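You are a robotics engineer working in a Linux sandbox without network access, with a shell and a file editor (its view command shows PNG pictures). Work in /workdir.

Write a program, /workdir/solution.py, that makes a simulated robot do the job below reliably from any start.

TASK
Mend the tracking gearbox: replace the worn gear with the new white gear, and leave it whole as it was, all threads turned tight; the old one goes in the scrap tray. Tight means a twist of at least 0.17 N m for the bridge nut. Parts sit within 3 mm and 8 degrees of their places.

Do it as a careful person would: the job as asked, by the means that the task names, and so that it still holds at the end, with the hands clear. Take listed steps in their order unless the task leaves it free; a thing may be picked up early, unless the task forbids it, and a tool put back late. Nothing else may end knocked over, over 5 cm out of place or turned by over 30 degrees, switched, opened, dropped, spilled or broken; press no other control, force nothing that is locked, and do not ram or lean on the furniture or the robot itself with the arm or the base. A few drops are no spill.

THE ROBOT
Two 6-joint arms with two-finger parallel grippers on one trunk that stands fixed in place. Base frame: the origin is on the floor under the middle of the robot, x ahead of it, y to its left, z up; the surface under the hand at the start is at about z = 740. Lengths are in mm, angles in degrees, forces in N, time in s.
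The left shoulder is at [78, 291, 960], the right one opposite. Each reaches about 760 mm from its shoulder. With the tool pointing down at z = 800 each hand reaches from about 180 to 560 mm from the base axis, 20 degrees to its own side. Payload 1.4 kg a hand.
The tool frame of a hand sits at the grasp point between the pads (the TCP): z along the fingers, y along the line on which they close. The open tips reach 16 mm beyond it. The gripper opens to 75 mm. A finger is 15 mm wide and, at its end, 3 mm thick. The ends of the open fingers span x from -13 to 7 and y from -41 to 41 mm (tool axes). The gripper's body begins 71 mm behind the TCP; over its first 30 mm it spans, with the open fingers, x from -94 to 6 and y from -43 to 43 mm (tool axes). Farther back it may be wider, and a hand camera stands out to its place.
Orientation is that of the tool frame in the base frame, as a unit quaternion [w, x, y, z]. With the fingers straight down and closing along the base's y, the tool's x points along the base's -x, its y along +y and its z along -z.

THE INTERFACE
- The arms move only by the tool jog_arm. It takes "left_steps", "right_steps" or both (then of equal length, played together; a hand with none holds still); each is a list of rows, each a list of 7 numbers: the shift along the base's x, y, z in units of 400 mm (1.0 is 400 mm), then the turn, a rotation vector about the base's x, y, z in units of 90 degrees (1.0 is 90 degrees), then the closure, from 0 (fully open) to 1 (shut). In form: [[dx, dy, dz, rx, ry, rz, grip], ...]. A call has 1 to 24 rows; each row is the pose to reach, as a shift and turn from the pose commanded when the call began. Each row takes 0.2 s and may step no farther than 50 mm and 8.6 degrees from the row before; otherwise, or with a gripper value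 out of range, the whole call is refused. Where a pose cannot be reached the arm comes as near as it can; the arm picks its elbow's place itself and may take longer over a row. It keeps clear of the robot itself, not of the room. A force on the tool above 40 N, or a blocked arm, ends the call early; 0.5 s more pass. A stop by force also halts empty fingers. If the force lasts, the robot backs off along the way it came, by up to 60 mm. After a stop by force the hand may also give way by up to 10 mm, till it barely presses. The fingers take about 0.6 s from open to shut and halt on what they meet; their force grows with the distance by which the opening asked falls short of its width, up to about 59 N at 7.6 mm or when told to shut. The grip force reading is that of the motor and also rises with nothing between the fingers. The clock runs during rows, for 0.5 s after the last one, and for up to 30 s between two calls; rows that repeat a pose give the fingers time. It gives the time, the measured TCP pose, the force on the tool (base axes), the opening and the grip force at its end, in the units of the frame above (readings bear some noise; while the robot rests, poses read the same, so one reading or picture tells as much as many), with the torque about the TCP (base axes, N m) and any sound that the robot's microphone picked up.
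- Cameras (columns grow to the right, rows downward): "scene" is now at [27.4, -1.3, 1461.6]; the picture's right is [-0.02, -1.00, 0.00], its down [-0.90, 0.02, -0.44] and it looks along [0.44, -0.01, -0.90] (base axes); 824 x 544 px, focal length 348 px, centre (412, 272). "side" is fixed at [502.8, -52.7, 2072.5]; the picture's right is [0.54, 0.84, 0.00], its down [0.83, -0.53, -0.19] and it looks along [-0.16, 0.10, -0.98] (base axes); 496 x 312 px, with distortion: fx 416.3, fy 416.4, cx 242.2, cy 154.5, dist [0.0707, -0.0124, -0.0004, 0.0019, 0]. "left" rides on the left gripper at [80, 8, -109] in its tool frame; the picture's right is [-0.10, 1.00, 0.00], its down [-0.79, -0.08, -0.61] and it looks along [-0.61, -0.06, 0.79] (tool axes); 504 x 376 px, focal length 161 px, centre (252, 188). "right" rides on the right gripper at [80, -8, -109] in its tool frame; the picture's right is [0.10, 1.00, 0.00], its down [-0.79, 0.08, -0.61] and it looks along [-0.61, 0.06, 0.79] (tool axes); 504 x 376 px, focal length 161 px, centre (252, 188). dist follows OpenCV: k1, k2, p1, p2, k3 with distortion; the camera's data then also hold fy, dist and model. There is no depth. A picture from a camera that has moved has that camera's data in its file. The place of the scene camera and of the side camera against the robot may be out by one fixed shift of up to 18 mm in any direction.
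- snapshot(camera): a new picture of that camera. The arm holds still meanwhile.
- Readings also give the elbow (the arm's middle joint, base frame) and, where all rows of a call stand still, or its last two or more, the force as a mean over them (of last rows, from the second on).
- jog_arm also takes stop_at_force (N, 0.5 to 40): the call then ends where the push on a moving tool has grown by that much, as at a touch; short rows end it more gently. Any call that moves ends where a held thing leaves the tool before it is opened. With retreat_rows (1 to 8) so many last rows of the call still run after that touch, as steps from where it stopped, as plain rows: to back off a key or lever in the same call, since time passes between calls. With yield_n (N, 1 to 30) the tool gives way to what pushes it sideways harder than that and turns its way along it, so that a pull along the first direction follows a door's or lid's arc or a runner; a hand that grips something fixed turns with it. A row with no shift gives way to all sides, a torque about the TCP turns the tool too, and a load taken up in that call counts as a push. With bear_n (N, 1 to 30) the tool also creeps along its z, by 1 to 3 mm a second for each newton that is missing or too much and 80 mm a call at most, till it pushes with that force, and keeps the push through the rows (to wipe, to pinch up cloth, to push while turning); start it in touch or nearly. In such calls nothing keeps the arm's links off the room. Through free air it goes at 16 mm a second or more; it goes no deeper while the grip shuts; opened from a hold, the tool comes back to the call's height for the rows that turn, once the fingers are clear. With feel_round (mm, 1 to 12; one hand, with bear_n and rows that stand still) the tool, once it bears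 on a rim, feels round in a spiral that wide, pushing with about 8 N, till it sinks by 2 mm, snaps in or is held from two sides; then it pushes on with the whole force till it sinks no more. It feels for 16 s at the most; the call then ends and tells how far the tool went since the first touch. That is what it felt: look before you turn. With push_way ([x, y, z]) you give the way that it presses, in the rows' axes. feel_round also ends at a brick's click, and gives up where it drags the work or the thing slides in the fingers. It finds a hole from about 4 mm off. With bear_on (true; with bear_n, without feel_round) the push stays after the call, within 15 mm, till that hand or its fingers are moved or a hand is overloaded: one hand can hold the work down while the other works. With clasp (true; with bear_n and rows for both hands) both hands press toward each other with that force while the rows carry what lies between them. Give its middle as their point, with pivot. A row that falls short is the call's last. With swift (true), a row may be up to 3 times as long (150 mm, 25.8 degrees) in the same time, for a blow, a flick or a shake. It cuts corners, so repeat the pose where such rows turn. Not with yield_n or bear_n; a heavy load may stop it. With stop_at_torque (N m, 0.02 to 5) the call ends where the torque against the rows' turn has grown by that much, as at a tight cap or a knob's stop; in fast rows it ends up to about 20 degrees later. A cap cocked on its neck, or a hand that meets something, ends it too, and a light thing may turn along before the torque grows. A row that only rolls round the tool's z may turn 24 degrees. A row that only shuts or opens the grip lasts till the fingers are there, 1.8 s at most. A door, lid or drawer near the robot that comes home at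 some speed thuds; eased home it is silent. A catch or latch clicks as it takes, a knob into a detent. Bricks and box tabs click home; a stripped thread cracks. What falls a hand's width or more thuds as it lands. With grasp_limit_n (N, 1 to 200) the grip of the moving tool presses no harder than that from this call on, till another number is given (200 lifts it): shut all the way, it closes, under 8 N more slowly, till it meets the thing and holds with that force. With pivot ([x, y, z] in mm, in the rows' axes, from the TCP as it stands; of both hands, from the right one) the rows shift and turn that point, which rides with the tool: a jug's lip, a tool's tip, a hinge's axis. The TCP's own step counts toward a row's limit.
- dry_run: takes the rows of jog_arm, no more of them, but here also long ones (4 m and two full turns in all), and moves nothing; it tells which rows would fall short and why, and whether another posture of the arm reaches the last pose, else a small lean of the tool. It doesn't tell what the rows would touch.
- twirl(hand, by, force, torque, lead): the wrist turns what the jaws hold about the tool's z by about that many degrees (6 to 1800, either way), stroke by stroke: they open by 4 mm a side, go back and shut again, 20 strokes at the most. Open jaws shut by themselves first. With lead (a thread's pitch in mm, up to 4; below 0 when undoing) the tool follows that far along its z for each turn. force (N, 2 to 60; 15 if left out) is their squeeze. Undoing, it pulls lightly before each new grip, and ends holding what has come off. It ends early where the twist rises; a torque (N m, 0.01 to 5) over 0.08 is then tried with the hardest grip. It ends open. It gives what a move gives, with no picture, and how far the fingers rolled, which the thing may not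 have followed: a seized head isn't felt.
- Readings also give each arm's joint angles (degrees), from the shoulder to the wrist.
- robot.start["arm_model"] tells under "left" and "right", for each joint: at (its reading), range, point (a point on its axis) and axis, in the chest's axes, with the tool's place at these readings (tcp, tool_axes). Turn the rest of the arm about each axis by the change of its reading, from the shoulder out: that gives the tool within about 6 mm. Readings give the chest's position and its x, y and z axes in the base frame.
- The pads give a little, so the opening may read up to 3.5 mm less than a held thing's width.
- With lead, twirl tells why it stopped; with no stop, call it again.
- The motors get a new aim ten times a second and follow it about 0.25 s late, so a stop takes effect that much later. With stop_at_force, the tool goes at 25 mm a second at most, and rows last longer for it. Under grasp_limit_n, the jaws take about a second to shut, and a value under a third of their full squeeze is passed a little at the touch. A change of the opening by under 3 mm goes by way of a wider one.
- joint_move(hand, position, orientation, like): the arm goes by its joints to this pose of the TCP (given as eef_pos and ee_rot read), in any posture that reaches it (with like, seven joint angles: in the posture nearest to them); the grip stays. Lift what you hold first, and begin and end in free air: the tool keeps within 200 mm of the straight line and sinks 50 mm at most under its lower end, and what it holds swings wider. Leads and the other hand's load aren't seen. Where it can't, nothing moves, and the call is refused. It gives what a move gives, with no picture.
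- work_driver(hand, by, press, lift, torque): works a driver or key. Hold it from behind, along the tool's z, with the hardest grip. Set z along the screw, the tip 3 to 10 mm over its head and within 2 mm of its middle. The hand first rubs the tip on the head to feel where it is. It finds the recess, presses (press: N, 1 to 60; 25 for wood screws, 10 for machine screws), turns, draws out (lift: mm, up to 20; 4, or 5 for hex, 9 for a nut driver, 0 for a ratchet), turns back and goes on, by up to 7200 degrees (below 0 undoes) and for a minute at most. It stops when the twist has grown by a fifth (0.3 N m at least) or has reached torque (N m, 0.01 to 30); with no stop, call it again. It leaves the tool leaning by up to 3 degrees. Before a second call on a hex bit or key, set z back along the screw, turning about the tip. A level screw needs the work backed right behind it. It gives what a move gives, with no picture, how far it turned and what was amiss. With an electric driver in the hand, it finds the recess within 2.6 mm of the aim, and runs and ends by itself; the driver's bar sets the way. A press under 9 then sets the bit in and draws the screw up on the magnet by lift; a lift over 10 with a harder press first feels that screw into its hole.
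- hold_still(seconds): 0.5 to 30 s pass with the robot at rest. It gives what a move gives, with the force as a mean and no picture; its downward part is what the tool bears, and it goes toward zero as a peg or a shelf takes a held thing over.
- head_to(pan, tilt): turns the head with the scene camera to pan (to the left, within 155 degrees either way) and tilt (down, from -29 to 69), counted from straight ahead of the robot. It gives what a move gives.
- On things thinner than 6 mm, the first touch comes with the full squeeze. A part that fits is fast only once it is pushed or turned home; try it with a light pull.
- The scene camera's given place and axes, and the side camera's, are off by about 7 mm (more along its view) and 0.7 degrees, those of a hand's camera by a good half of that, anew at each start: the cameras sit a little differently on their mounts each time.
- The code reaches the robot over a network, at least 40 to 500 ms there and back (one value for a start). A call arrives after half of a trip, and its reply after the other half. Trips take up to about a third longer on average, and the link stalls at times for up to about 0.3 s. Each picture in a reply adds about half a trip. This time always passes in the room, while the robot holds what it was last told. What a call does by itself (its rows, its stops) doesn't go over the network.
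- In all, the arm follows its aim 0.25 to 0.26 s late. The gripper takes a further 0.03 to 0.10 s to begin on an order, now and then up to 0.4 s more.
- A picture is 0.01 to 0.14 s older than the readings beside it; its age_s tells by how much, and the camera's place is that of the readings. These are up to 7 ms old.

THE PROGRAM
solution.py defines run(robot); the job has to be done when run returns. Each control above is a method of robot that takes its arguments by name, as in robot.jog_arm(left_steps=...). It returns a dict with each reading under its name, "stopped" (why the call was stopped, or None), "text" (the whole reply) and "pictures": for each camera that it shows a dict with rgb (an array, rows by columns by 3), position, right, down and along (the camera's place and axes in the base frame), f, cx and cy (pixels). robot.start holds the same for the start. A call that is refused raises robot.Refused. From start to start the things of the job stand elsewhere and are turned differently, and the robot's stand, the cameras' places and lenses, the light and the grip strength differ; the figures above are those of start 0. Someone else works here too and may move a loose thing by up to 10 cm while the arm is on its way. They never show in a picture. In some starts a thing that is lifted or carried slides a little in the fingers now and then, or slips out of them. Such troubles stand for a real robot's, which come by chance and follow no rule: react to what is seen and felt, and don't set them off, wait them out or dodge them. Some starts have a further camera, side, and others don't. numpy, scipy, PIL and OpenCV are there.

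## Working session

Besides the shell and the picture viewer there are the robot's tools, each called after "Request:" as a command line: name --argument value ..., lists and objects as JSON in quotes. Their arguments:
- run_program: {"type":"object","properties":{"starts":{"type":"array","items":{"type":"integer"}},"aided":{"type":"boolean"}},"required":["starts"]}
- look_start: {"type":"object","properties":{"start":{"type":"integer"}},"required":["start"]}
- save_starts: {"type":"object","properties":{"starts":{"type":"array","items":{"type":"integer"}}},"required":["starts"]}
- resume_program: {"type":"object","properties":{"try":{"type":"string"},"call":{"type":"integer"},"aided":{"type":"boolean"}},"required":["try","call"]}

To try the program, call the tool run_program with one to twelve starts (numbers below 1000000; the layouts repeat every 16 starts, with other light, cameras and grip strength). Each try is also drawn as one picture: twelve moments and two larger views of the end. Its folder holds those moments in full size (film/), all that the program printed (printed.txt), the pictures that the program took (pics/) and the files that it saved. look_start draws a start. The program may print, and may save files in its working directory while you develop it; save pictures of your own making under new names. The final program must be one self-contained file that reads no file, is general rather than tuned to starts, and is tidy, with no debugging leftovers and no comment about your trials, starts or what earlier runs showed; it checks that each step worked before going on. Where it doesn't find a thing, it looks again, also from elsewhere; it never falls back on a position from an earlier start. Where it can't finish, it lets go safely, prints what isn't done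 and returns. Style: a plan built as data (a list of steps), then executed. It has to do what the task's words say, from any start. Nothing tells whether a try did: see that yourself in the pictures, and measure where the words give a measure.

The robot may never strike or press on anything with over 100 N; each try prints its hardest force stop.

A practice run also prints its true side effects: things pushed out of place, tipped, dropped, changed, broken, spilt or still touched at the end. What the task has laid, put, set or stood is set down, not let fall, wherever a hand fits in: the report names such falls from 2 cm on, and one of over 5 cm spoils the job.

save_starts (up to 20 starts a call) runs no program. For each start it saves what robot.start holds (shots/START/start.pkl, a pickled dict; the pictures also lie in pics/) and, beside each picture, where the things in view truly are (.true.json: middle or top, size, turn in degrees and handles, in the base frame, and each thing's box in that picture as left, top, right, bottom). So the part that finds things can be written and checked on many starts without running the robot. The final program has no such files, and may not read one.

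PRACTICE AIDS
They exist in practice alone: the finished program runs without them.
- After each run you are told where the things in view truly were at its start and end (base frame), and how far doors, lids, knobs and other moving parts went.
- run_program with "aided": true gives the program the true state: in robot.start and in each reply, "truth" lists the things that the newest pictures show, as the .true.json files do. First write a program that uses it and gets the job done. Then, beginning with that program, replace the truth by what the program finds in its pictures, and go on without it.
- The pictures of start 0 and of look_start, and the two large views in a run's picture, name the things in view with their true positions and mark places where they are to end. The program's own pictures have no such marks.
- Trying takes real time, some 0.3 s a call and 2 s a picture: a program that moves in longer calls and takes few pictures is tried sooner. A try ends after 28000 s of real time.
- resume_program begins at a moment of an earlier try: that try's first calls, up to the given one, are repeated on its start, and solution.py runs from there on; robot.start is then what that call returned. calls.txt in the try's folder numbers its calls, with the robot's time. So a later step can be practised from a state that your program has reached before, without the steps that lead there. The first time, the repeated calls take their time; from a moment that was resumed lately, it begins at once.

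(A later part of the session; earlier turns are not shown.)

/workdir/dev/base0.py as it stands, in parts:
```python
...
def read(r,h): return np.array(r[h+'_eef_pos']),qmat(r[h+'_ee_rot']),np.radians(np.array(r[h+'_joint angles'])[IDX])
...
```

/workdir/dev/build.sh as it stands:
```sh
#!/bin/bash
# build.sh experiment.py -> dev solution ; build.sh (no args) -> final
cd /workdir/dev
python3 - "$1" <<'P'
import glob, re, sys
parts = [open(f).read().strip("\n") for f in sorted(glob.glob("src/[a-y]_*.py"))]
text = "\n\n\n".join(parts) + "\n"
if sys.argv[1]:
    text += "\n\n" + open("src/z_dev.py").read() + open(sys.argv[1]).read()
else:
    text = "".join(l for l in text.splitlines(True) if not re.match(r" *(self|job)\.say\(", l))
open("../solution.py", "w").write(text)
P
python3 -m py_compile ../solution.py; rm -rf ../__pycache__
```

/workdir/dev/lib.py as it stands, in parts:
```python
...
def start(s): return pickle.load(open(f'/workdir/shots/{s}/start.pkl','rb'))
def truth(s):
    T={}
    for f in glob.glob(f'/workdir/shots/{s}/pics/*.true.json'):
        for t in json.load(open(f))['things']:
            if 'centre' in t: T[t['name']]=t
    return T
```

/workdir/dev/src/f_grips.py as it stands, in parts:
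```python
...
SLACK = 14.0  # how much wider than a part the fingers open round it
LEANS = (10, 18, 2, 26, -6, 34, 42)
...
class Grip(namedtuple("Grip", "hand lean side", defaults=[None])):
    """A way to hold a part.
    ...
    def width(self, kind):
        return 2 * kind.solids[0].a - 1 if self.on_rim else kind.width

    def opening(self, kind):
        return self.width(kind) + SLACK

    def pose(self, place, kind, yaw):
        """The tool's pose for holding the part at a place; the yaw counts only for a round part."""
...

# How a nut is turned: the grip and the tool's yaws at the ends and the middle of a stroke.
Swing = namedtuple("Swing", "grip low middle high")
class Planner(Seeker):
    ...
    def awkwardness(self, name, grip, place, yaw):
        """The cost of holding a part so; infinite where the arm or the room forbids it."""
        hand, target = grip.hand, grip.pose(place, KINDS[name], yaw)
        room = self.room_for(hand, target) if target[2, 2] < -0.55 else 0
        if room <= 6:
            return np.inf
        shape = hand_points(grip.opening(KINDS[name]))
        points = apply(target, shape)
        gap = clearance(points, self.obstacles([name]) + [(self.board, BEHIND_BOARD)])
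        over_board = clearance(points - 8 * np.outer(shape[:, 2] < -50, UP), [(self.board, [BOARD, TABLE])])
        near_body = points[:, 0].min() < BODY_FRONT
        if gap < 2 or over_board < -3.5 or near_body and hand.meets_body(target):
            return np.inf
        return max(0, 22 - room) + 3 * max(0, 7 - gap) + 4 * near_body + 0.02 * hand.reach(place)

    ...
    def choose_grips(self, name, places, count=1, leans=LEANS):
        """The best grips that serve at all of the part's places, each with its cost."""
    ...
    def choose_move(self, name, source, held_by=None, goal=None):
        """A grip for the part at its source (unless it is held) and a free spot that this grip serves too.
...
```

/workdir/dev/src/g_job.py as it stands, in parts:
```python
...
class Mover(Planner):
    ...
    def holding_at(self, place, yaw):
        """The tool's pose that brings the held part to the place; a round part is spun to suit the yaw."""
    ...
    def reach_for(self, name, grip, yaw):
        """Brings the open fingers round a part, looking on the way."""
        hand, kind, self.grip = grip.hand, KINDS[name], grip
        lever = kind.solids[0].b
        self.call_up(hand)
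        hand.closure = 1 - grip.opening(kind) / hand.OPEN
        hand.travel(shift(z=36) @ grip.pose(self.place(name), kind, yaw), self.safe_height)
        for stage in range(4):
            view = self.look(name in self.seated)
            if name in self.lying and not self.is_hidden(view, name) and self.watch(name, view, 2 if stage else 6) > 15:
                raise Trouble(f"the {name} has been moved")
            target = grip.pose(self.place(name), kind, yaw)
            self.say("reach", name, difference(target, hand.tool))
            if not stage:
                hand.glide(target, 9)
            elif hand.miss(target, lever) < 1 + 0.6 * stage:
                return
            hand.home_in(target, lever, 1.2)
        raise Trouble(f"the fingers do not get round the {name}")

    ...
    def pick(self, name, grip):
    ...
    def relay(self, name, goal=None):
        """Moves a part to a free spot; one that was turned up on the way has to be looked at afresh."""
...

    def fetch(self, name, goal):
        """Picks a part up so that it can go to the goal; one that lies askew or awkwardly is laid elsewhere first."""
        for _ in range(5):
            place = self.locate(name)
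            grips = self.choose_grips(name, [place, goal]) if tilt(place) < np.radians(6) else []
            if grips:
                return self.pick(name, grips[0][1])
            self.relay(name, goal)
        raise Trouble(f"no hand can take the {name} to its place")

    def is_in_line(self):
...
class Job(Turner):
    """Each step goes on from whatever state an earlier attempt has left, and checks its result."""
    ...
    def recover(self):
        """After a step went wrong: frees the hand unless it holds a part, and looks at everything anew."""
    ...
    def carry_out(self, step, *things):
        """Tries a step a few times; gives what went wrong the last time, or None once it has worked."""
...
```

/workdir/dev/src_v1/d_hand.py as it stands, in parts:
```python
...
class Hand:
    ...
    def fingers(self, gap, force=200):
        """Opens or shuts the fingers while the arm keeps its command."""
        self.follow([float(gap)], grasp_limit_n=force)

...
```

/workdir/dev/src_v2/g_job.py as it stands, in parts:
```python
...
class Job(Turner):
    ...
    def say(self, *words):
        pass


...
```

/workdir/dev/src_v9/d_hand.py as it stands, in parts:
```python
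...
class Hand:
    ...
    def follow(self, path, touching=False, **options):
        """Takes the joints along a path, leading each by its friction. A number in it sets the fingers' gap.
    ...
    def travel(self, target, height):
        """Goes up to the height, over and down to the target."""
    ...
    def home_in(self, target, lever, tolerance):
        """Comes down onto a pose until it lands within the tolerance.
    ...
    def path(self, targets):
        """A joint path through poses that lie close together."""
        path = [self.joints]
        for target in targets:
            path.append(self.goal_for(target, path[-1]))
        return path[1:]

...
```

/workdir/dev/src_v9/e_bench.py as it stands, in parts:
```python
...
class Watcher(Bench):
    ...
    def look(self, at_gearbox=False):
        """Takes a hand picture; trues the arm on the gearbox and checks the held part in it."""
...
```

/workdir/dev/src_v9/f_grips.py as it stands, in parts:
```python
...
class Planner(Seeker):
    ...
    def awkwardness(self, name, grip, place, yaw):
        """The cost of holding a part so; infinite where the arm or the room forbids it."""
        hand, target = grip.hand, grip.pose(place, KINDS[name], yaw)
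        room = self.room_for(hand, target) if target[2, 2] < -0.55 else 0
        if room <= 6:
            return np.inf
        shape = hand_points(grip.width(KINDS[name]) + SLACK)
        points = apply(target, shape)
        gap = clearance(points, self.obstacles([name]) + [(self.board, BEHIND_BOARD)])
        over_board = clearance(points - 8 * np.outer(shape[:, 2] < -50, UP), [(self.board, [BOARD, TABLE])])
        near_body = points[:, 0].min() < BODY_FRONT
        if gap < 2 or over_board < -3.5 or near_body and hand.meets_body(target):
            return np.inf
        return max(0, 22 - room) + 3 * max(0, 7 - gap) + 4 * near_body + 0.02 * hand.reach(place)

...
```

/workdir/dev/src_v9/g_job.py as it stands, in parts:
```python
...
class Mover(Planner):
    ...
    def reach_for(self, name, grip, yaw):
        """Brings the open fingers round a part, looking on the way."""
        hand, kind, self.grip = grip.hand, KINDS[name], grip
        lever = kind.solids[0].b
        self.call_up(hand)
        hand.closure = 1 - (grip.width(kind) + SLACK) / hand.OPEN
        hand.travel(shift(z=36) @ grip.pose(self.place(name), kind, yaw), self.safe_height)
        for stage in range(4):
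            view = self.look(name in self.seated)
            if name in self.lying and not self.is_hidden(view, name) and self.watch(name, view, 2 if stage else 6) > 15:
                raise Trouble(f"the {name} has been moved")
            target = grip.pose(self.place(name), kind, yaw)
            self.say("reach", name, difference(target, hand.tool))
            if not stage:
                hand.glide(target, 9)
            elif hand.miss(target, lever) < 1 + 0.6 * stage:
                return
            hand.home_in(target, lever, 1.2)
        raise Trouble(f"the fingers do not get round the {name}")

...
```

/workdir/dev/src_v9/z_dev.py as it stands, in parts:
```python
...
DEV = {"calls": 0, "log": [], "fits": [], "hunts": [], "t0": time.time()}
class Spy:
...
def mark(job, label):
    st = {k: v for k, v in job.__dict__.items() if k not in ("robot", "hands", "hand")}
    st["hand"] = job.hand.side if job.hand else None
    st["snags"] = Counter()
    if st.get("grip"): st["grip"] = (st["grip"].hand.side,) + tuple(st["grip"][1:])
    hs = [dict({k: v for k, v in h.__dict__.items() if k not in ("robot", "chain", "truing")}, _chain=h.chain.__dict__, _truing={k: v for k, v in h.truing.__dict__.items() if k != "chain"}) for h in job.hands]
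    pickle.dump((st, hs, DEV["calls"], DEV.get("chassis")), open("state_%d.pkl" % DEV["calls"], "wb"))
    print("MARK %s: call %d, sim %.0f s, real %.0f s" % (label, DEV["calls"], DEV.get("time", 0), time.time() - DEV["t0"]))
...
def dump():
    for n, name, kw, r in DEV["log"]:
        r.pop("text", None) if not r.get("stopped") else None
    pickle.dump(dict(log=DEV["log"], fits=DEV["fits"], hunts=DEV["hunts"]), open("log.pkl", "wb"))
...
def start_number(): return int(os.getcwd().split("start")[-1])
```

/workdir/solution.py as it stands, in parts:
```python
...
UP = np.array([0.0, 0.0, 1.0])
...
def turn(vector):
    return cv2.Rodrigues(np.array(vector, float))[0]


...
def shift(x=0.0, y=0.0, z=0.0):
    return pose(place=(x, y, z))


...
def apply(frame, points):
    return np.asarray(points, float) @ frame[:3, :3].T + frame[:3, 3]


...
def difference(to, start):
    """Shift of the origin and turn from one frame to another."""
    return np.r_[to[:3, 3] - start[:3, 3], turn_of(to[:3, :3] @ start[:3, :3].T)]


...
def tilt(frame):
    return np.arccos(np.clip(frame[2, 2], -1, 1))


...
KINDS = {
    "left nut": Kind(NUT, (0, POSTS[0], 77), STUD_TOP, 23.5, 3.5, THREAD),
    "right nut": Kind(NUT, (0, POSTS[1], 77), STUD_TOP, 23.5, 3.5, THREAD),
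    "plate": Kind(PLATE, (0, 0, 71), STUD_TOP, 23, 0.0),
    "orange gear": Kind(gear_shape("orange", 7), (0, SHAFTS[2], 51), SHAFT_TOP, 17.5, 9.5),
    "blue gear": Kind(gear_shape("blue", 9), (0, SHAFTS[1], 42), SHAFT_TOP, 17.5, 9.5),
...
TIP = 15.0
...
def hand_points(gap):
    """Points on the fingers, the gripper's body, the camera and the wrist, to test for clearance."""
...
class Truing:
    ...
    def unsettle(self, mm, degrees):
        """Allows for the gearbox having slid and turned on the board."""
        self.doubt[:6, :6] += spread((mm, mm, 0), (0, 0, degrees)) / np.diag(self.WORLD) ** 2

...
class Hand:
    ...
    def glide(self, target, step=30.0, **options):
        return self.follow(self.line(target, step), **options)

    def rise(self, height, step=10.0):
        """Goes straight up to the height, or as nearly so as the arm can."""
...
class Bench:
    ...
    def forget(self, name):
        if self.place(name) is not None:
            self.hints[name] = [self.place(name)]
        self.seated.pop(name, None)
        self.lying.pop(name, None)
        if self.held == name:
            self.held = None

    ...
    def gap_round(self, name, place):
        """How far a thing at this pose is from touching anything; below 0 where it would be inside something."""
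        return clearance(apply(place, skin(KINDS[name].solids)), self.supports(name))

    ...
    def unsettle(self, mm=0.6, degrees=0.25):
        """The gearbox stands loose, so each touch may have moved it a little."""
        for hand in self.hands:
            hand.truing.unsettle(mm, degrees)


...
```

```bash
cd /workdir; cat > dev/t58.py <<'E'
import sys,glob,os
for run,pic in [a.split(':') for a in sys.argv[1:]]:
    calls=[l.split() for l in open(f'/workdir/runs/{run}/calls.txt') if l[0].isdigit()]
    pics=sorted((int(os.path.basename(f).split('_')[0]),os.path.basename(f)) for f in glob.glob(f'/workdir/runs/{run}/pics/*.png') if not os.path.basename(f).startswith('000'))
    snaps=[i for i,c in enumerate(calls) if c[-1]=='snapshot']
    print(run,len(pics),len(snaps))
    m={i:p for i,p in zip(snaps,pics)}
    k=[i for i,p in m.items() if p[0]==int(pic)][0]
    for i in range(k-20,k+2): print('  ',' '.join(calls[i]),m.get(i,('',''))[1])
E
python3 dev/t58.py 029_start253:237 029_start249:674; ls runs/029_start250/pics | grep scene.png; python3 dev/t58.py 029_start250:$(ls runs/029_start250/pics | grep scene.png | sed -n 3p | cut -d_ -f1)
```

```text
029_start253 175 175
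   181 357.8 s hold_still 
   182 357.9 s snapshot 217_left.png
   183 359.6 s jog_arm 
   184 360.6 s hold_still 
   185 360.7 s snapshot 220_left.png
   186 361.8 s jog_arm 
   187 363.2 s jog_arm 
   188 364.9 s jog_arm 
   189 366.5 s jog_arm 
   190 367.5 s hold_still 
   191 367.6 s snapshot 226_left.png
   192 368.6 s jog_arm 
   193 369.7 s hold_still 
   194 372.0 s jog_arm 
   195 372.8 s jog_arm 
   196 374.0 s jog_arm 
   197 376.2 s jog_arm 
   198 377.3 s hold_still 
   199 380.5 s jog_arm 
   200 381.6 s hold_still 
   201 381.7 s snapshot 237_scene.png
   202 385.4 s jog_arm 
029_start249 151 151
   599 1017.2 s snapshot 654_left.png
   600 1018.6 s jog_arm 
   601 1020.2 s jog_arm 
   602 1021.3 s hold_still 
   603 1025.6 s jog_arm 
   604 1026.7 s hold_still 
   605 1030.0 s jog_arm 
   606 1031.1 s hold_still 
   607 1031.2 s snapshot 662_right.png
   608 1032.8 s jog_arm 
   609 1033.9 s hold_still 
   610 1034.0 s snapshot 665_right.png
   611 1035.2 s jog_arm 
   612 1038.3 s jog_arm 
   613 1038.4 s snapshot 668_right.png
   614 1039.7 s jog_arm 
   615 1041.5 s jog_arm 
   616 1042.6 s hold_still 
   617 1045.1 s jog_arm 
   618 1046.2 s hold_still 
   619 1046.3 s snapshot 674_scene.png
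   620 1049.8 s jog_arm 
000_scene.png
006_scene.png
237_scene.png
454_scene.png
468_scene.png
481_scene.png
494_scene.png
509_scene.png
522_scene.png
535_scene.png
029_start250 107 107
   181 351.2 s jog_arm 
   182 352.2 s hold_still 
   183 354.2 s jog_arm 
   184 355.3 s hold_still 
   185 355.4 s snapshot 221_left.png
   186 356.4 s jog_arm 
   187 357.8 s jog_arm 
   188 359.0 s jog_arm 
   189 360.6 s jog_arm 
   190 362.1 s jog_arm 
   191 363.2 s hold_still 
   192 363.3 s snapshot 228_left.png
   193 364.2 s jog_arm 
   194 365.3 s hold_still 
   195 366.1 s jog_arm 
   196 366.8 s jog_arm 
   197 368.0 s jog_arm 
   198 371.2 s jog_arm 
   199 372.2 s hold_still 
   200 373.3 s hold_still 
   201 373.3 s snapshot 237_scene.png
   202 378.0 s jog_arm 
```

```bash
cd /workdir/dev; cat t56.py
rm -rf src_drag; cp -r src src_drag; rm -r src; cp -r src_v9 src
python3 - <<'E'
import re
p='src/f_grips.py'; s=open(p).read()
s=s.replace('''        return 2 * kind.solids[0].a - 1 if self.on_rim else kind.width

''','''        return 2 * kind.solids[0].a - 1 if self.on_rim else kind.width

    def opening(self, kind):
        return self.width(kind) + SLACK

''')
s=s.replace('''# How a nut is turned:''','''class Rake(namedtuple("Rake", "hand lean side roll back", defaults=[0])):
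    """A way to draw the plate sideways, with the tips of the shut fingers behind its edge.

    lean, side: as for a grip; roll: of the tool about the plate's length, in degrees towards
    where that is to go; back: how far the tips stay short of their place, along the fingers.
    """

    def opening(self, kind):
        return 0.0

    def pose(self, place, kind, yaw):
        roll, lean = np.radians([self.roll, self.lean])
        rotation = turn(roll * place[:3, 1]) @ Grip(self.hand, self.lean, self.side).pose(place, kind, yaw)[:3, :3]
        tips = apply(place, (-np.sign(roll) * (kind.solids[0].a + 5) - 6 * roll, 0, 3 * abs(roll) + 7 * abs(lean)))
        return pose(rotation, tips - rotation @ (0, 0, TIP + self.back))


# How a nut is turned:''')
s=s.replace("shape = hand_points(grip.width(KINDS[name]) + SLACK)","shape = hand_points(grip.opening(KINDS[name]))")
s=s.rstrip("\n")+'''

    def choose_rake(self, name):
        """For a plate that lies too close to something to be gripped: a rake and the place it leads to; else None."""
        place = self.place(name)
        on_board = tilt(place) < np.radians(6) and abs(place[2, 3] - self.board[2, 3]) < 3
        if name != "plate" or not on_board or self.choose_grips(name, [place]):
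            return None
        for aside in (30, -30, 45, -45):
            goal, best = place @ shift(aside), (np.inf, None)
            if self.gap_round(name, shift(z=4) @ goal) < 0 or not self.choose_grips(name, [goal]):
                continue
            for hand, lean, side, roll in product(self.hands, LEANS[:3], (-90, 90), (20, 30, 40)):
                rake = Rake(hand, lean, side, np.sign(aside) * roll)
                cost = 0.3 * (roll + lean) + sum(self.awkwardness(name, rake, at, 0) for at in (place, goal))
                best = min(best, (cost, rake), key=lambda option: option[0])
            if best[1]:
                return best[1], goal
        return None
'''
open(p,'w').write(s)
p='src/g_job.py'; s=open(p).read()
s=s.replace("hand.closure = 1 - (grip.width(kind) + SLACK) / hand.OPEN","hand.closure = 1 - grip.opening(kind) / hand.OPEN")
s=s.replace('''    def fetch(self, name, goal):
''','''    def rake_clear(self, name):
        """Rakes a part into the open, to be looked at afresh, if it needs and allows that; tells whether it did."""
        choice = self.choose_rake(name)
        if choice:
            rake, goal = choice
            self.say("rake", name, rake.hand.side, rake[1:], difference(goal, self.place(name)))
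            self.reach_for(name, rake._replace(back=18), 0)
            for place in (self.place(name), goal):
                rake.hand.glide(rake.pose(place, KINDS[name], 0), 3, touching=True)
                self.say("raking", name, difference(rake.hand.tool, rake.pose(place, KINDS[name], 0)))
            rake.hand.rise(self.safe_height)
            self.unsettle()
            self.forget(name)
        return bool(choice)

    def fetch(self, name, goal):
''')
s=s.replace('''                return self.pick(name, grips[0][1])
            self.relay(name, goal)
''','''                return self.pick(name, grips[0][1])
            if not self.rake_clear(name):
                self.relay(name, goal)
''')
open(p,'w').write(s)
E
diff -ru src_v9 src | grep -c '^[+-]'
```

```text
from t53 import *
class R:
    Refused=KeyError
    def __init__(s,n): s.start=start(n)
    def dry_run(s,**k): return {'text':''}
def scene(n):
    j=Job(R(n)); T=truth(n); c=np.array(T['gearbox chassis']['centre'],float); c[2]=749
    j.board=j.gearbox=shift(*c); j.hand=j.hands[0]
    t=T['scrap tray']; j.lying['tray']=pose(turn(np.radians(t['yaw'])*UP),(*t['centre'][:2],749))
    for k in('left nut','right nut','plate'): j.seated.pop(k)
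    return j
for n in (10,0,3):
  for name,mk in [('plate',lambda j:j.board@shift(-66,0,0)),('plate',lambda j:j.board@shift(-57,0,0)),('plate',lambda j:j.board@shift(60,0,0)),('left nut',lambda j:j.board@shift(-50,20,0)),('left nut',lambda j:j.lying['tray']@shift(36,36,4)),('left nut',lambda j:j.lying['tray']@shift(36,0,4)),('white gear',lambda j:j.board@shift(-55,0,0))]:
    j=scene(n); P=j.lying[name]=mk(j); t=time.time()
    g=j.choose_grips(name,[P]); d=j.choose_drag(name)
    print(n,name,(inverse(j.board)@P)[:3,3],'grip',bool(g),'drag',d and (d[0].hand.side,d[0].lean,round(d[1]),d[2]),'then',d and bool(j.choose_grips(name,[shift(*d[2])@P])),'%.1fs'%(time.time()-t))
64
```

```bash
cd /workdir/dev; python3 - <<'E'
p='src/f_grips.py'; s=open(p).read()
s=s.replace('"hand lean side roll back", defaults=[0])','"hand lean side roll back", defaults=[18])')
s=s.replace('''        return pose(rotation, tips - rotation @ (0, 0, TIP + self.back))
''','''        return pose(rotation, tips - rotation @ (0, 0, TIP + self.back))

    @property
    def hooked(self):
        return self._replace(back=0)
''')
a=s.index("    def choose_rake")
s=s[:a]+'''    def choose_rake(self, name):
        """For a plate that lies too close to something to be gripped: a rake and how far aside to draw it; or None."""
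        place = self.place(name)
        on_board = tilt(place) < np.radians(6) and abs(place[2, 3] - self.board[2, 3]) < 3
        if name != "plate" or not on_board or self.choose_grips(name, [place]):
            return None
        for aside in (30, -30, 45, -45):
            goal, best = place @ shift(aside), (np.inf, None)
            if self.gap_round(name, shift(z=4) @ goal) < 0 or not self.choose_grips(name, [goal]):
                continue
            for hand, lean, side, roll in product(self.hands, LEANS[:3], (-90, 90), (20, 30, 40)):
                rake = Rake(hand, lean, side, np.sign(aside) * roll)
                cost = 0.3 * (roll + lean) + 8 * self.snags[rake]
                for grip, at in ((rake, place), (rake.hooked, place), (rake.hooked, goal)):
                    cost += self.awkwardness(name, grip, at, 0) if cost < best[0] else 0
                best = min(best, (cost, rake), key=lambda option: option[0])
            if best[1]:
                return best[1], aside
        return None
'''
open(p,'w').write(s)
p='src/g_job.py'; s=open(p).read()
a=s.index("            rake, goal = choice"); b=s.index("            rake.hand.rise(")
s=s[:a]+'''            rake, aside = choice
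            self.say("rake", name, rake.hand.side, rake[1:], aside)
            self.reach_for(name, rake, 0)
            for way in (0, aside):
                target = rake.hooked.pose(self.place(name) @ shift(way), KINDS[name], 0)
                rake.hand.glide(target, 3, touching=True)
                self.say("raking", name, difference(rake.hand.tool, target))
'''+s[b:]
open(p,'w').write(s)
E
./build.sh exp/full.py; cp ../solution.py /tmp/dev_sol.py; cat t53.py | head -20
cat > t59.py <<'E'
from t53 import *
class R:
    Refused=KeyError
    def __init__(s,n): s.start=start(n)
    def dry_run(s,**k): return {'text':''}
def scene(n):
    j=Job(R(n)); T=truth(n); c=np.array(T['gearbox chassis']['centre'],float); c[2]=749
    j.board=j.gearbox=shift(*c); j.hand=j.hands[0]
    t=T['scrap tray']; j.lying['tray']=pose(turn(np.radians(t['yaw'])*UP),(*t['centre'][:2],749))
    for k in('left nut','right nut','plate'): j.seated.pop(k)
    return j
for n in range(16):
  out=[]
  for gap in (2,5,8,11,15,19):
    j=scene(n); P=j.lying['plate']=j.board@shift(-56.5-gap); t=time.time()
    g=j.choose_grips('plate',[P]); d=j.choose_rake('plate')
    out.append('grip' if g else '-' if not d else '%s%d/%d/%d>%d'%(d[0].hand.side[0],d[0].lean,d[0].side,d[0].roll,d[1]))
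  print(n,j.board[:2,3],*('%-18s'%o for o in out),'%.1fs'%(time.time()-t),flush=True)
E
timeout 300 python3 t59.py; cp solution_v9.py ../solution.py
```

```text
from t52 import *
import re
def surveys():
    out=[]
    for d in sorted(glob.glob('/workdir/runs/0*_start*')):
        if int(os.path.basename(d)[:3])<13: continue
        fs=[f for f in sorted(glob.glob(d+'/pics/*_scene.png')) if not f.endswith('000_scene.png')]
        if fs: out.append((int(d.split('start')[-1]),fs[0]))
    return list(dict(out).items())
if __name__=='__main__':
  for s,f in surveys():
    p=load(f); view=View(p); raw=shade(view.image); corr=(view.shades-raw)[0,0]
    T=truth(s%16); c=np.array(T['gearbox chassis']['centre']); c[2]=749
    def at(pts):
        px=view.project(apply(inverse(view.given),np.array(pts)+c)); return np.median(view.sample(view.shades,px[None],cv2.INTER_LINEAR)[0],0)
    print(s,s%16,'corr',corr,'dark',at([(-32,y,30) for y in range(-100,100,8)]),'plate',at([(0,y,77) for y in range(-80,80,8)]),'board',at([(x,y,0) for x in(-100,-80,140) for y in range(-150,200,8)]))
0 [375. 110.] l2/-90/-40>-30     l2/-90/-40>-30     l2/-90/-40>-30     l2/-90/-30>-30     l2/-90/-20>-30     grip               0.4s
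1 [425. -40.] r2/90/-40>-30      r2/90/-40>-30      r2/90/-40>-30      r2/90/-30>-30      r2/90/-20>-30      grip               0.7s
2 [475.  10.] l2/-90/-40>-30     l2/-90/-40>-30     l2/-90/-40>-30     l2/-90/-30>-30     l2/-90/-20>-30     grip               0.5s
3 [525. 110.] l2/-90/-40>-30     l2/-90/-40>-30     l2/-90/-40>-30     l2/-90/-30>-30     l2/-90/-20>-30     grip               0.5s
4 [475. 110.] l2/-90/-40>-30     l2/-90/-40>-30     l2/-90/-40>-30     l2/-90/-30>-30     l2/-90/-20>-30     grip               0.5s
5 [375. -40.] r2/90/-40>-30      r2/90/-40>-30      r2/90/-40>-30      r2/90/-30>-30      r2/90/-20>-30      grip               0.6s
6 [425. 110.] l2/-90/-40>-30     l2/-90/-40>-30     l2/-90/-40>-30     l2/-90/-30>-30     l2/-90/-20>-30     grip               0.5s
7 [425. 160.] l2/-90/-40>-30     l2/-90/-40>-30     l2/-90/-40>-30     l2/-90/-30>-30     l2/-90/-20>-30     grip               0.4s
8 [375. 160.] l2/-90/-40>-30     l2/-90/-40>-30     l2/-90/-30>-30     l2/-90/-30>-30     l2/-90/-20>-30     grip               0.5s
9 [425.  60.] l2/-90/-40>-30     l2/-90/-40>-30     l2/-90/-40>-30     l2/-90/-30>-30     l2/-90/-20>-30     grip               0.6s
10 [475.  10.] l2/-90/-40>-30     l2/-90/-40>-30     l2/-90/-40>-30     l2/-90/-30>-30     l2/-90/-20>-30     grip               0.5s
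11 [525.  60.] l2/-90/-40>-30     l2/-90/-40>-30     l2/-90/-40>-30     l2/-90/-30>-30     l2/-90/-20>-30     grip               0.5s
12 [375.  10.] l2/-90/-40>-30     l2/-90/-40>-30     l2/-90/-40>-30     l2/-90/-30>-30     l2/-90/-20>-30     grip               0.5s
13 [425.  60.] l2/-90/-40>-30     l2/-90/-40>-30     l2/-90/-40>-30     l2/-90/-30>-30     l2/-90/-20>-30     grip               0.5s
14 [425. 110.] l2/-90/-40>-30     l2/-90/-40>-30     l2/-90/-40>-30     l2/-90/-30>-30     l2/-90/-20>-30     grip               0.5s
15 [425.  10.] l2/-90/-40>-30     l2/-90/-40>-30     l2/-90/-40>-30     l2/-90/-30>-30     l2/-90/-20>-30     grip               0.8s
```

```bash
cd /workdir/dev; cat > exp/rake.py <<'E'
import traceback
GAPS = {0: (8, 0), 1: (5, 0), 3: (11, 2), 5: (14, -3), 7: (6, 0), 10: (10, 0), 11: (4, 0), 12: (9, -2)}
def main(robot):
    job = Job(robot); gap, yaw = GAPS[start_number() % 16]
    def do(*step):
        t = job.carry_out(*step); print("RESULT", step[0].__name__, step[1:], t, DEV["calls"], DEV.get("time")); return t
    do(Job.survey); do(Job.keep_spot, "plate"); do(Job.take_off, "right nut"); do(Job.take_off, "left nut")
    def own_drop(job):
        """Own practice set-up: lets the plate go close beside the chassis."""
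        if "plate" not in job.seated and job.held != "plate": return
        if job.held != "plate": job.pick("plate", job.choose_move("plate", job.place("plate"))[0])
        hand = job.hand; spot = job.gearbox @ pose(turn(np.radians(yaw) * UP), (-56.5 - gap, 0, 0))
        hand.travel(job.holding_at(shift(z=60) @ spot, 0), job.safe_height); job.look(True)
        hand.home_in(job.holding_at(shift(z=30) @ spot, 0), 118, 1.5)
        hand.follow([hand.joints, hand.gap + 7], touching=True)
        job.forget("plate"); hand.rise(job.safe_height); job.recover()
    do(own_drop); do(Job.take_off, "plate"); mark(job, "dropped"); do(Job.fit_on, "plate"); do(Job.withdraw)
def run(robot):
    out = sys.stdout; sys.stdout = open("trace.txt", "w", buffering=1)
    try: main(Spy(robot))
    except Exception: traceback.print_exc(file=sys.stdout)
    finally:
        dump(); sys.stdout = out
        print("".join(l[:200] + "\n" * (len(l) > 200) for l in open("trace.txt") if any(w in l for w in (" rak", "RESULT fit_on", "TROUBLE", "Error")))[:1800])
E
./build.sh exp/rake.py
```

```text
(no output)
```

Request:
run_program --starts '[0,1,3,5,7,10,11,12]' --aided true

```text
start 0: the program ran to its end; ended at 536 s after 276 calls; force stops 0; side effects: none; picture: runs/031_start0/film.png
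truly, at the start (base frame, mm): white gear middle [291.0, -122.0, 758.0], turned 78.0 degrees; blue gear middle [375.0, 96.0, 800.0], turned -86.0 degrees; orange gear middle [375.0, 59.0, 809.0], turned -86.0 degrees; bridge plate middle [375.0, 110.0, 823.0], turned -90.0 degrees; bridge nut middle [375.0, 215.0, 833.0], turned -90.0 degrees; bridge nut middle [375.0, 5.0, 833.0], turned -90.0 degrees; worn gear middle [375.0, 134.0, 791.0], turned -86.0 degrees; scrap tray top [430.0, -120.0, 753.0], turned -90.0 degrees; gearbox chassis middle [375.0, 110.0, 794.0], turned -90.0 degrees; gearbox board middle [405.0, 110.0, 749.0], turned -90.0 degrees; scrap tray middle [430.0, -120.0, 761.0], turned -90.0 degrees; gearbox leaflet middle [685.0, 117.0, 873.0], turned -89.0 degrees
truly, at the end (base frame, mm): white gear middle [291.0, -122.0, 758.0], turned 78.0 degrees; blue gear middle [377.0, 96.0, 800.0], turned -86.0 degrees; orange gear middle [376.0, 59.0, 809.0], turned -86.0 degrees; bridge plate middle [376.0, 110.0, 823.0], turned -90.0 degrees; bridge nut middle [342.0, 288.0, 756.0], turned 17.0 degrees; bridge nut middle [296.0, -53.0, 756.0], turned -12.0 degrees; worn gear middle [377.0, 134.0, 791.0], turned -86.0 degrees; scrap tray top [430.0, -120.0, 753.0], turned -90.0 degrees; gearbox chassis middle [376.0, 110.0, 794.0], turned -90.0 degrees; scrap tray middle [430.0, -120.0, 761.0], turned -90.0 degrees; gearbox board middle [405.0, 110.0, 749.0], turned -90.0 degrees; yellow lead middle [563.0, -348.0, 743.0]; red lead middle [563.0, -473.0, 743.0]
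  209 rake plate left (2, -90, np.int64(-40), 18) -30 L gap 74.8 Fz 1 Mz 0.01 | true [-66   1   3] yaw -90 tilt 0 err [ 1.   0.8 -0.4] mytilt 0.2
  223 raking plate [ 1.4 -0.7  0.4  0.2 -0.3 -0.2] L gap 0.0 Fz 1 Mz 0.00 | true [-66   1   3] yaw -90 tilt 0 err [ 0.2 -0.6 -0.9] mytilt 0.3
  224 raking plate [ 5.  -2.1  4.8 -0.3 -1.9  0.1] L gap 0.0 Fz 0 Mz -0.10 | true [-82   1   3] yaw -90 tilt 0 err [16.2 -0.6 -0.9] mytilt 0.3
RESULT fit_on ('plate',) None 273 530.0

start 1: the program ran to its end; ended at 591 s after 293 calls; force stops 0; side effects: none; picture: runs/031_start1/film.png
truly, at the start (base frame, mm): white gear middle [324.0, -226.0, 758.0], turned 58.0 degrees; blue gear middle [425.0, -54.0, 800.0], turned -86.0 degrees; orange gear middle [425.0, -91.0, 809.0], turned -86.0 degrees; bridge plate middle [425.0, -40.0, 823.0], turned -90.0 degrees; bridge nut middle [425.0, 65.0, 833.0], turned -90.0 degrees; bridge nut middle [425.0, -145.0, 833.0], turned -90.0 degrees; worn gear middle [425.0, -16.0, 791.0], turned -86.0 degrees; scrap tray top [480.0, -270.0, 753.0], turned -90.0 degrees; scrap tray middle [480.0, -270.0, 761.0], turned -90.0 degrees; gearbox chassis middle [425.0, -40.0, 794.0], turned -90.0 degrees; gearbox board middle [455.0, -40.0, 749.0], turned -90.0 degrees; yellow lead middle [613.0, -498.0, 743.0]
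truly, at the end (base frame, mm): white gear middle [324.0, -226.0, 758.0], turned 58.0 degrees; blue gear middle [426.0, -54.0, 800.0], turned -86.0 degrees; orange gear middle [426.0, -91.0, 809.0], turned -86.0 degrees; bridge plate middle [426.0, -40.0, 823.0], turned -90.0 degrees; bridge nut middle [405.0, 159.0, 756.0], turned -4.0 degrees; bridge nut middle [392.0, -241.0, 756.0], turned -19.0 degrees; worn gear middle [426.0, -16.0, 791.0], turned -86.0 degrees; scrap tray top [480.0, -270.0, 753.0], turned -90.0 degrees; scrap tray middle [480.0, -270.0, 761.0], turned -90.0 degrees; gearbox chassis middle [426.0, -40.0, 794.0], turned -90.0 degrees; gearbox board middle [455.0, -40.0, 749.0], turned -90.0 degrees
  225 rake plate right (2, 90, np.int64(-40), 18) -30 R gap 75.0 Fz 2 Mz 0.01 | true [-62   1   3] yaw -90 tilt 0 err [0.8 0.2 0. ] mytilt 0.2
  244 raking plate [ 1.1  2.1  1.8 -0.2 -0.3 -0.1] R gap 0.0 Fz 2 Mz -0.06 | true [-62   1   3] yaw -90 tilt 0 err [ 1.6  2.5 -0.8] mytilt 0.3
  245 raking plate [ 6.   3.6  5.9  0.3 -1.9 -0.4] R gap 0.0 Fz -1 Mz 0.10 | true [-77   0   3] yaw -90 tilt 0 err [16.6  3.5 -0.8] mytilt 0.3
RESULT fit_on ('plate',) None 290 584.4

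start 3: the program ran to its end; ended at 880 s after 384 calls; force stops 0; side effects: none; picture: runs/031_start3/film.png
truly, at the start (base frame, mm): white gear middle [390.0, 133.0, 757.0], turned 74.0 degrees; blue gear middle [525.0, 97.0, 800.0], turned -86.0 degrees; orange gear middle [525.0, 59.0, 809.0], turned -86.0 degrees; bridge plate middle [525.0, 110.0, 823.0], turned -90.0 degrees; bridge nut middle [525.0, 215.0, 833.0], turned -90.0 degrees; bridge nut middle [525.0, 5.0, 833.0], turned -90.0 degrees; worn gear middle [525.0, 134.0, 791.0], turned -86.0 degrees; scrap tray top [478.0, -175.0, 753.0], turned -97.0 degrees; gearbox chassis middle [525.0, 110.0, 794.0], turned -90.0 degrees; scrap tray middle [478.0, -175.0, 761.0], turned -97.0 degrees; gearbox board middle [555.0, 110.0, 749.0], turned -90.0 degrees
truly, at the end (base frame, mm): white gear middle [390.0, 133.0, 757.0], turned 74.0 degrees; blue gear middle [525.0, 97.0, 800.0], turned -86.0 degrees; orange gear middle [524.0, 59.0, 809.0], turned -86.0 degrees; bridge plate middle [460.0, 110.0, 752.0], turned -88.0 degrees; bridge nut middle [490.0, 309.0, 756.0], turned 2.0 degrees; bridge nut middle [425.0, 69.0, 756.0], turned -46.0 degrees; worn gear middle [525.0, 134.0, 791.0], turned -86.0 degrees; scrap tray top [478.0, -175.0, 753.0], turned -97.0 degrees; scrap tray middle [478.0, -175.0, 761.0], turned -97.0 degrees; gearbox chassis middle [524.0, 110.0, 794.0], turned -90.0 degrees; gearbox board middle [555.0, 110.0, 749.0], turned -90.0 degrees
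TROUBLE 273 Trouble('the plate cannot be moved to a free spot')
TROUBLE 291 Trouble('the plate cannot be moved to a free spot')
TROUBLE 306 Trouble('the plate cannot be moved to a free spot')
TROUBLE 321 Trouble('the plate cannot be moved to a free spot')
TROUBLE 333 Trouble('the plate cannot be moved to a free spot')
TROUBLE 351 Trouble('the plate cannot be moved to a free spot')
TROUBLE 363 Trouble('the plate cannot be moved to a free spot')
TROUBLE 379 Trouble('the plate cannot be moved to a free spot')
RESULT fit_on ('plate',) the plate cannot be moved to a free spot 379 864.3

start 5: the program ran to its end; ended at 556 s after 278 calls; force stops 0; side effects: none; picture: runs/031_start5/film.png
truly, at the start (base frame, mm): white gear middle [470.0, -38.0, 758.0], turned -60.0 degrees; blue gear middle [375.0, -53.0, 800.0], turned -86.0 degrees; orange gear middle [375.0, -91.0, 809.0], turned -86.0 degrees; bridge plate middle [375.0, -40.0, 823.0], turned -90.0 degrees; bridge nut middle [375.0, 65.0, 833.0], turned -90.0 degrees; bridge nut middle [375.0, -145.0, 833.0], turned -90.0 degrees; worn gear middle [375.0, -16.0, 791.0], turned -86.0 degrees; scrap tray top [308.0, -295.0, 753.0], turned 87.0 degrees; gearbox chassis middle [375.0, -40.0, 794.0], turned -90.0 degrees; scrap tray middle [308.0, -295.0, 761.0], turned 87.0 degrees; gearbox board middle [405.0, -40.0, 749.0], turned -90.0 degrees; gearbox leaflet middle [695.0, -46.0, 873.0], turned -93.0 degrees
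truly, at the end (base frame, mm): white gear middle [470.0, -38.0, 758.0], turned -60.0 degrees; blue gear middle [376.0, -54.0, 800.0], turned -86.0 degrees; orange gear middle [376.0, -91.0, 809.0], turned -86.0 degrees; bridge plate middle [376.0, -40.0, 823.0], turned -90.0 degrees; bridge nut middle [364.0, 160.0, 756.0], turned 7.0 degrees; bridge nut middle [427.0, -200.0, 756.0], turned -16.0 degrees; worn gear middle [376.0, -16.0, 791.0], turned -86.0 degrees; scrap tray top [308.0, -295.0, 753.0], turned 87.0 degrees; scrap tray middle [308.0, -295.0, 761.0], turned 87.0 degrees; gearbox chassis middle [376.0, -40.0, 794.0], turned -90.0 degrees; gearbox board middle [405.0, -40.0, 749.0], turned -90.0 degrees; yellow lead middle [563.0, -498.0, 743.0]
  211 rake plate right (2, 90, np.int64(-30), 18) -30 R gap 74.8 Fz 2 Mz 0.05 | true [-69   0   3] yaw -92 tilt 0 err [0.2 0.4 0. ] mytilt 0.1
  225 raking plate [ 0.6  2.1  2.2 -0.2 -0.2 -0. ] R gap 0.0 Fz 3 Mz -0.05 | true [-69   0   3] yaw -92 tilt 0 err [ 0.5  1.8 -1.1] mytilt 0.5
  226 raking plate [ 7.1  2.4  4.8  0.1 -2.1 -0.4] R gap 0.0 Fz -1 Mz 0.00 | true [-85  -1   3] yaw -93 tilt 0 err [16.5  2.8 -1.1] mytilt 0.5
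RESULT fit_on ('plate',) None 274 548.7

start 7: the program ran to its end; ended at 718 s after 356 calls; force stops 0; side effects: none; picture: runs/031_start7/film.png
truly, at the start (base frame, mm): white gear middle [300.0, -59.0, 758.0], turned 24.0 degrees; blue gear middle [425.0, 146.0, 800.0], turned -86.0 degrees; orange gear middle [425.0, 109.0, 809.0], turned -86.0 degrees; bridge plate middle [425.0, 160.0, 823.0], turned -90.0 degrees; bridge nut middle [425.0, 265.0, 833.0], turned -90.0 degrees; bridge nut middle [425.0, 55.0, 833.0], turned -90.0 degrees; worn gear middle [425.0, 184.0, 791.0], turned -86.0 degrees; scrap tray top [480.0, -70.0, 753.0], turned -90.0 degrees; gearbox chassis middle [425.0, 160.0, 794.0], turned -90.0 degrees; gearbox board middle [455.0, 160.0, 749.0], turned -90.0 degrees; scrap tray middle [480.0, -70.0, 761.0], turned -90.0 degrees
truly, at the end (base frame, mm): white gear middle [300.0, -59.0, 758.0], turned 24.0 degrees; blue gear middle [426.0, 146.0, 800.0], turned -86.0 degrees; orange gear middle [426.0, 109.0, 809.0], turned -86.0 degrees; bridge plate middle [425.0, 160.0, 823.0], turned -90.0 degrees; bridge nut middle [380.0, 338.0, 756.0], turned 5.0 degrees; bridge nut middle [317.0, 2.0, 756.0], turned -24.0 degrees; worn gear middle [426.0, 184.0, 791.0], turned -86.0 degrees; scrap tray top [480.0, -70.0, 753.0], turned -90.0 degrees; gearbox chassis middle [425.0, 160.0, 794.0], turned -90.0 degrees; gearbox board middle [455.0, 160.0, 749.0], turned -90.0 degrees; scrap tray middle [480.0, -70.0, 761.0], turned -90.0 degrees; yellow lead middle [613.0, -298.0, 743.0]
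  212 rake plate left (2, -90, np.int64(-40), 18) -30 L gap 75.1 Fz 2 Mz -0.02 | true [-63   2   3] yaw -90 tilt 0 err [ 2.   0.4 -0.5] mytilt 0.2
TROUBLE 220 Trouble('the plate is not where it was')
  233 rake plate left (2, -90, np.int64(-40), 18) -30 L gap 74.5 Fz 2 Mz 0.01 | true [-63   2   3] yaw -90 tilt 0 err [ 2.8  0.4 -0.4] mytilt 0.3
TROUBLE 244 Trouble('the plate is not where it was')
  258 rake plate left (10, -90, np.int64(-40), 18) -30 L gap 74.5 Fz 1 Mz -0.03 | true [-63   2   3] yaw -90 tilt 0 err [ 1.8  0.4 -0.4] mytilt 0.2
  275 raking plate [ 1.9 -2.3  1.1 -0.1 -0.3 -0.1] L gap 0.0 Fz 3 Mz 0.03 | true [-63   2   3] yaw -90 tilt 0 err [ 0.7 -1.3 -0.8] mytilt 0.3
  276 raking plate [ 5.3 -2.8  5.4 -0.5 -1.5  0. ] L gap 0.0 Fz -2 Mz -0.03 | true [-78   2   3] yaw -90 tilt 0 err [15.7 -1.3 -0.8] mytilt 0.3
  285 rake plate left (2, -90, np.int64(-20), 18) -30 L gap 74.5 Fz 1 Mz 0.01 | true [-78   2   3] yaw -90 tilt 0 err [ 4.8 -2.  -1. ] mytilt 0.3
  294 raking plate [ 2.1 -1.4  0.9 -0.4 -0.2 -0.1] L gap 0.0 Fz 1 Mz 0.04 | true [-78   2   3] yaw -90 tilt 0 err [ 0.5 -0.9 -0.7] mytilt 0.3
  295 raking plate [ 8.  -2.2  4.8 -0.4 -1.9 -0. ] L gap 0.0 Fz 2 Mz -0.08 | true [-94   1   3] yaw -89 tilt 0 err [16.5  0.1 -0.7] mytilt 0.3
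RESULT fit_on ('plate',) None 353 711.7

start 10: the program ran to its end; ended at 737 s after 338 calls; force stops 0; side effects: none; picture: runs/031_start10/film.png
truly, at the start (base frame, mm): white gear middle [369.0, 103.0, 758.0], turned 28.0 degrees; blue gear middle [475.0, -4.0, 800.0], turned -86.0 degrees; orange gear middle [475.0, -41.0, 809.0], turned -86.0 degrees; bridge plate middle [475.0, 10.0, 823.0], turned -90.0 degrees; bridge nut middle [475.0, 115.0, 833.0], turned -90.0 degrees; bridge nut middle [475.0, -95.0, 833.0], turned -90.0 degrees; worn gear middle [475.0, 34.0, 791.0], turned -86.0 degrees; scrap tray top [530.0, -220.0, 753.0], turned -90.0 degrees; gearbox chassis middle [475.0, 10.0, 794.0], turned -90.0 degrees; gearbox board middle [505.0, 10.0, 749.0], turned -90.0 degrees; scrap tray middle [530.0, -220.0, 761.0], turned -90.0 degrees
truly, at the end (base frame, mm): white gear middle [369.0, 103.0, 758.0], turned 28.0 degrees; blue gear middle [477.0, -4.0, 800.0], turned -86.0 degrees; orange gear middle [477.0, -41.0, 809.0], turned -86.0 degrees; bridge plate middle [411.0, 9.0, 752.0], turned -90.0 degrees; bridge nut middle [392.0, 171.0, 756.0], turned 0.0 degrees; bridge nut middle [430.0, -191.0, 756.0], turned -18.0 degrees; worn gear middle [477.0, 34.0, 791.0], turned -86.0 degrees; scrap tray top [530.0, -220.0, 753.0], turned -90.0 degrees; scrap tray middle [530.0, -220.0, 761.0], turned -90.0 degrees; gearbox chassis middle [477.0, 10.0, 794.0], turned -90.0 degrees; gearbox board middle [505.0, 10.0, 749.0], turned -90.0 degrees
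TROUBLE 222 Trouble('the plate cannot be moved to a free spot')
TROUBLE 235 Trouble('the plate cannot be moved to a free spot')
TROUBLE 252 Trouble('the plate cannot be moved to a free spot')
TROUBLE 266 Trouble('the plate cannot be moved to a free spot')
TROUBLE 287 Trouble('the plate cannot be moved to a free spot')
TROUBLE 301 Trouble('the plate cannot be moved to a free spot')
TROUBLE 318 Trouble('the plate cannot be moved to a free spot')
TROUBLE 332 Trouble('the plate cannot be moved to a free spot')
RESULT fit_on ('plate',) the plate cannot be moved to a free spot 332 719.6

start 11: the program ran to its end; ended at 903 s after 427 calls; force stops 0; side effects: none; picture: runs/031_start11/film.png
truly, at the start (base frame, mm): white gear middle [392.0, -71.0, 757.0], turned -90.0 degrees; blue gear middle [525.0, 47.0, 800.0], turned -86.0 degrees; orange gear middle [525.0, 9.0, 809.0], turned -86.0 degrees; bridge plate middle [525.0, 60.0, 823.0], turned -90.0 degrees; bridge nut middle [525.0, 165.0, 833.0], turned -90.0 degrees; bridge nut middle [525.0, -45.0, 833.0], turned -90.0 degrees; worn gear middle [525.0, 84.0, 791.0], turned -86.0 degrees; scrap tray top [545.0, -153.0, 753.0], turned 148.0 degrees; scrap tray middle [545.0, -153.0, 761.0], turned 148.0 degrees; gearbox chassis middle [525.0, 60.0, 794.0], turned -90.0 degrees; gearbox board middle [555.0, 60.0, 749.0], turned -90.0 degrees
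truly, at the end (base frame, mm): white gear middle [392.0, -71.0, 757.0], turned -90.0 degrees; blue gear middle [529.0, 46.0, 800.0], turned -86.0 degrees; orange gear middle [529.0, 9.0, 809.0], turned -86.0 degrees; bridge plate middle [528.0, 61.0, 823.0], turned -90.0 degrees; bridge nut middle [451.0, 261.0, 756.0], turned -6.0 degrees; bridge nut middle [431.0, -123.0, 756.0], turned -46.0 degrees; worn gear middle [529.0, 84.0, 791.0], turned -86.0 degrees; scrap tray top [545.0, -153.0, 753.0], turned 148.0 degrees; scrap tray middle [545.0, -153.0, 761.0], turned 148.0 degrees; gearbox chassis middle [528.0, 60.0, 794.0], turned -90.0 degrees
  250 rake plate left (2, -90, np.int64(-40), 18) -30 L gap 75.1 Fz 2 Mz -0.06 | true [-60   0   3] yaw -91 tilt 0 err [ 2.2 -0.3 -0.4] mytilt 0.3
TROUBLE 269 Trouble('the fingers do not get round the plate')
TROUBLE 276 Trouble('the plate cannot be moved to a free spot')
  284 rake plate right (2, 90, np.int64(-40), 18) -30 L gap 74.9 Fz 1 Mz 0.06 | true [-66   0   3] yaw -91 tilt 0 err [ 1.9  0.2 -0.8] mytilt 0.2
  306 raking plate [-0.2  2.2  2.8  0.2 -0.7  0.2] R gap 0.0 Fz 1 Mz -0.03 | true [-66   0   3] yaw -91 tilt 0 err [ 0.5  2.9 -0.8] mytilt 0.4
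  307 raking plate [ 6.5  2.7  5.5  0.7 -1.9 -0.6] R gap 0.0 Fz -1 Mz 0.07 | true [-82   0   3] yaw -91 tilt 0 err [16.5  2.9 -0.8] mytilt 0.4
TROUBLE 346 Trouble('the plate is not between the fingers')
RESULT fit_on ('plate',) None 423 895.5

start 12: the program ran to its end; ended at 691 s after 314 calls; force stops 0; side effects: none; picture: runs/031_start12/film.png
truly, at the start (base frame, mm): white gear middle [242.0, -35.0, 757.0], turned 159.0 degrees; blue gear middle [375.0, -3.0, 800.0], turned -86.0 degrees; orange gear middle [375.0, -41.0, 809.0], turned -86.0 degrees; bridge plate middle [375.0, 10.0, 823.0], turned -90.0 degrees; bridge nut middle [375.0, 115.0, 833.0], turned -90.0 degrees; bridge nut middle [375.0, -95.0, 833.0], turned -90.0 degrees; worn gear middle [375.0, 34.0, 791.0], turned -86.0 degrees; scrap tray top [320.0, -253.0, 753.0], turned -158.0 degrees; gearbox chassis middle [375.0, 10.0, 794.0], turned -90.0 degrees; scrap tray middle [320.0, -253.0, 761.0], turned -158.0 degrees; gearbox board middle [405.0, 10.0, 749.0], turned -90.0 degrees; gearbox leaflet middle [691.0, -14.0, 873.0], turned -93.0 degrees
truly, at the end (base frame, mm): white gear middle [241.0, -35.0, 757.0], turned 160.0 degrees; blue gear middle [377.0, -4.0, 800.0], turned -86.0 degrees; orange gear middle [377.0, -41.0, 809.0], turned -86.0 degrees; bridge plate middle [312.0, 11.0, 752.0], turned -91.0 degrees; bridge nut middle [341.0, 190.0, 756.0], turned 14.0 degrees; bridge nut middle [284.0, -91.0, 756.0], turned 17.0 degrees; worn gear middle [376.0, 34.0, 791.0], turned -86.0 degrees; scrap tray top [320.0, -253.0, 753.0], turned -158.0 degrees; scrap tray middle [320.0, -253.0, 761.0], turned -158.0 degrees; gearbox chassis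 middle [376.0, 10.0, 794.0], turned -90.0 degrees; gearbox board middle [405.0, 10.0, 749.0], turned -90.0 degrees; yellow lead middle [563.0, -448.0, 743.0]
TROUBLE 216 Trouble('the plate cannot be moved to a free spot')
TROUBLE 229 Trouble('the plate cannot be moved to a free spot')
TROUBLE 242 Trouble('the plate cannot be moved to a free spot')
TROUBLE 256 Trouble('the plate cannot be moved to a free spot')
TROUBLE 270 Trouble('the plate cannot be moved to a free spot')
TROUBLE 283 Trouble('the plate cannot be moved to a free spot')
TROUBLE 296 Trouble('the plate cannot be moved to a free spot')
TROUBLE 309 Trouble('the plate cannot be moved to a free spot')
RESULT fit_on ('plate',) the plate cannot be moved to a free spot 309 674.0
```

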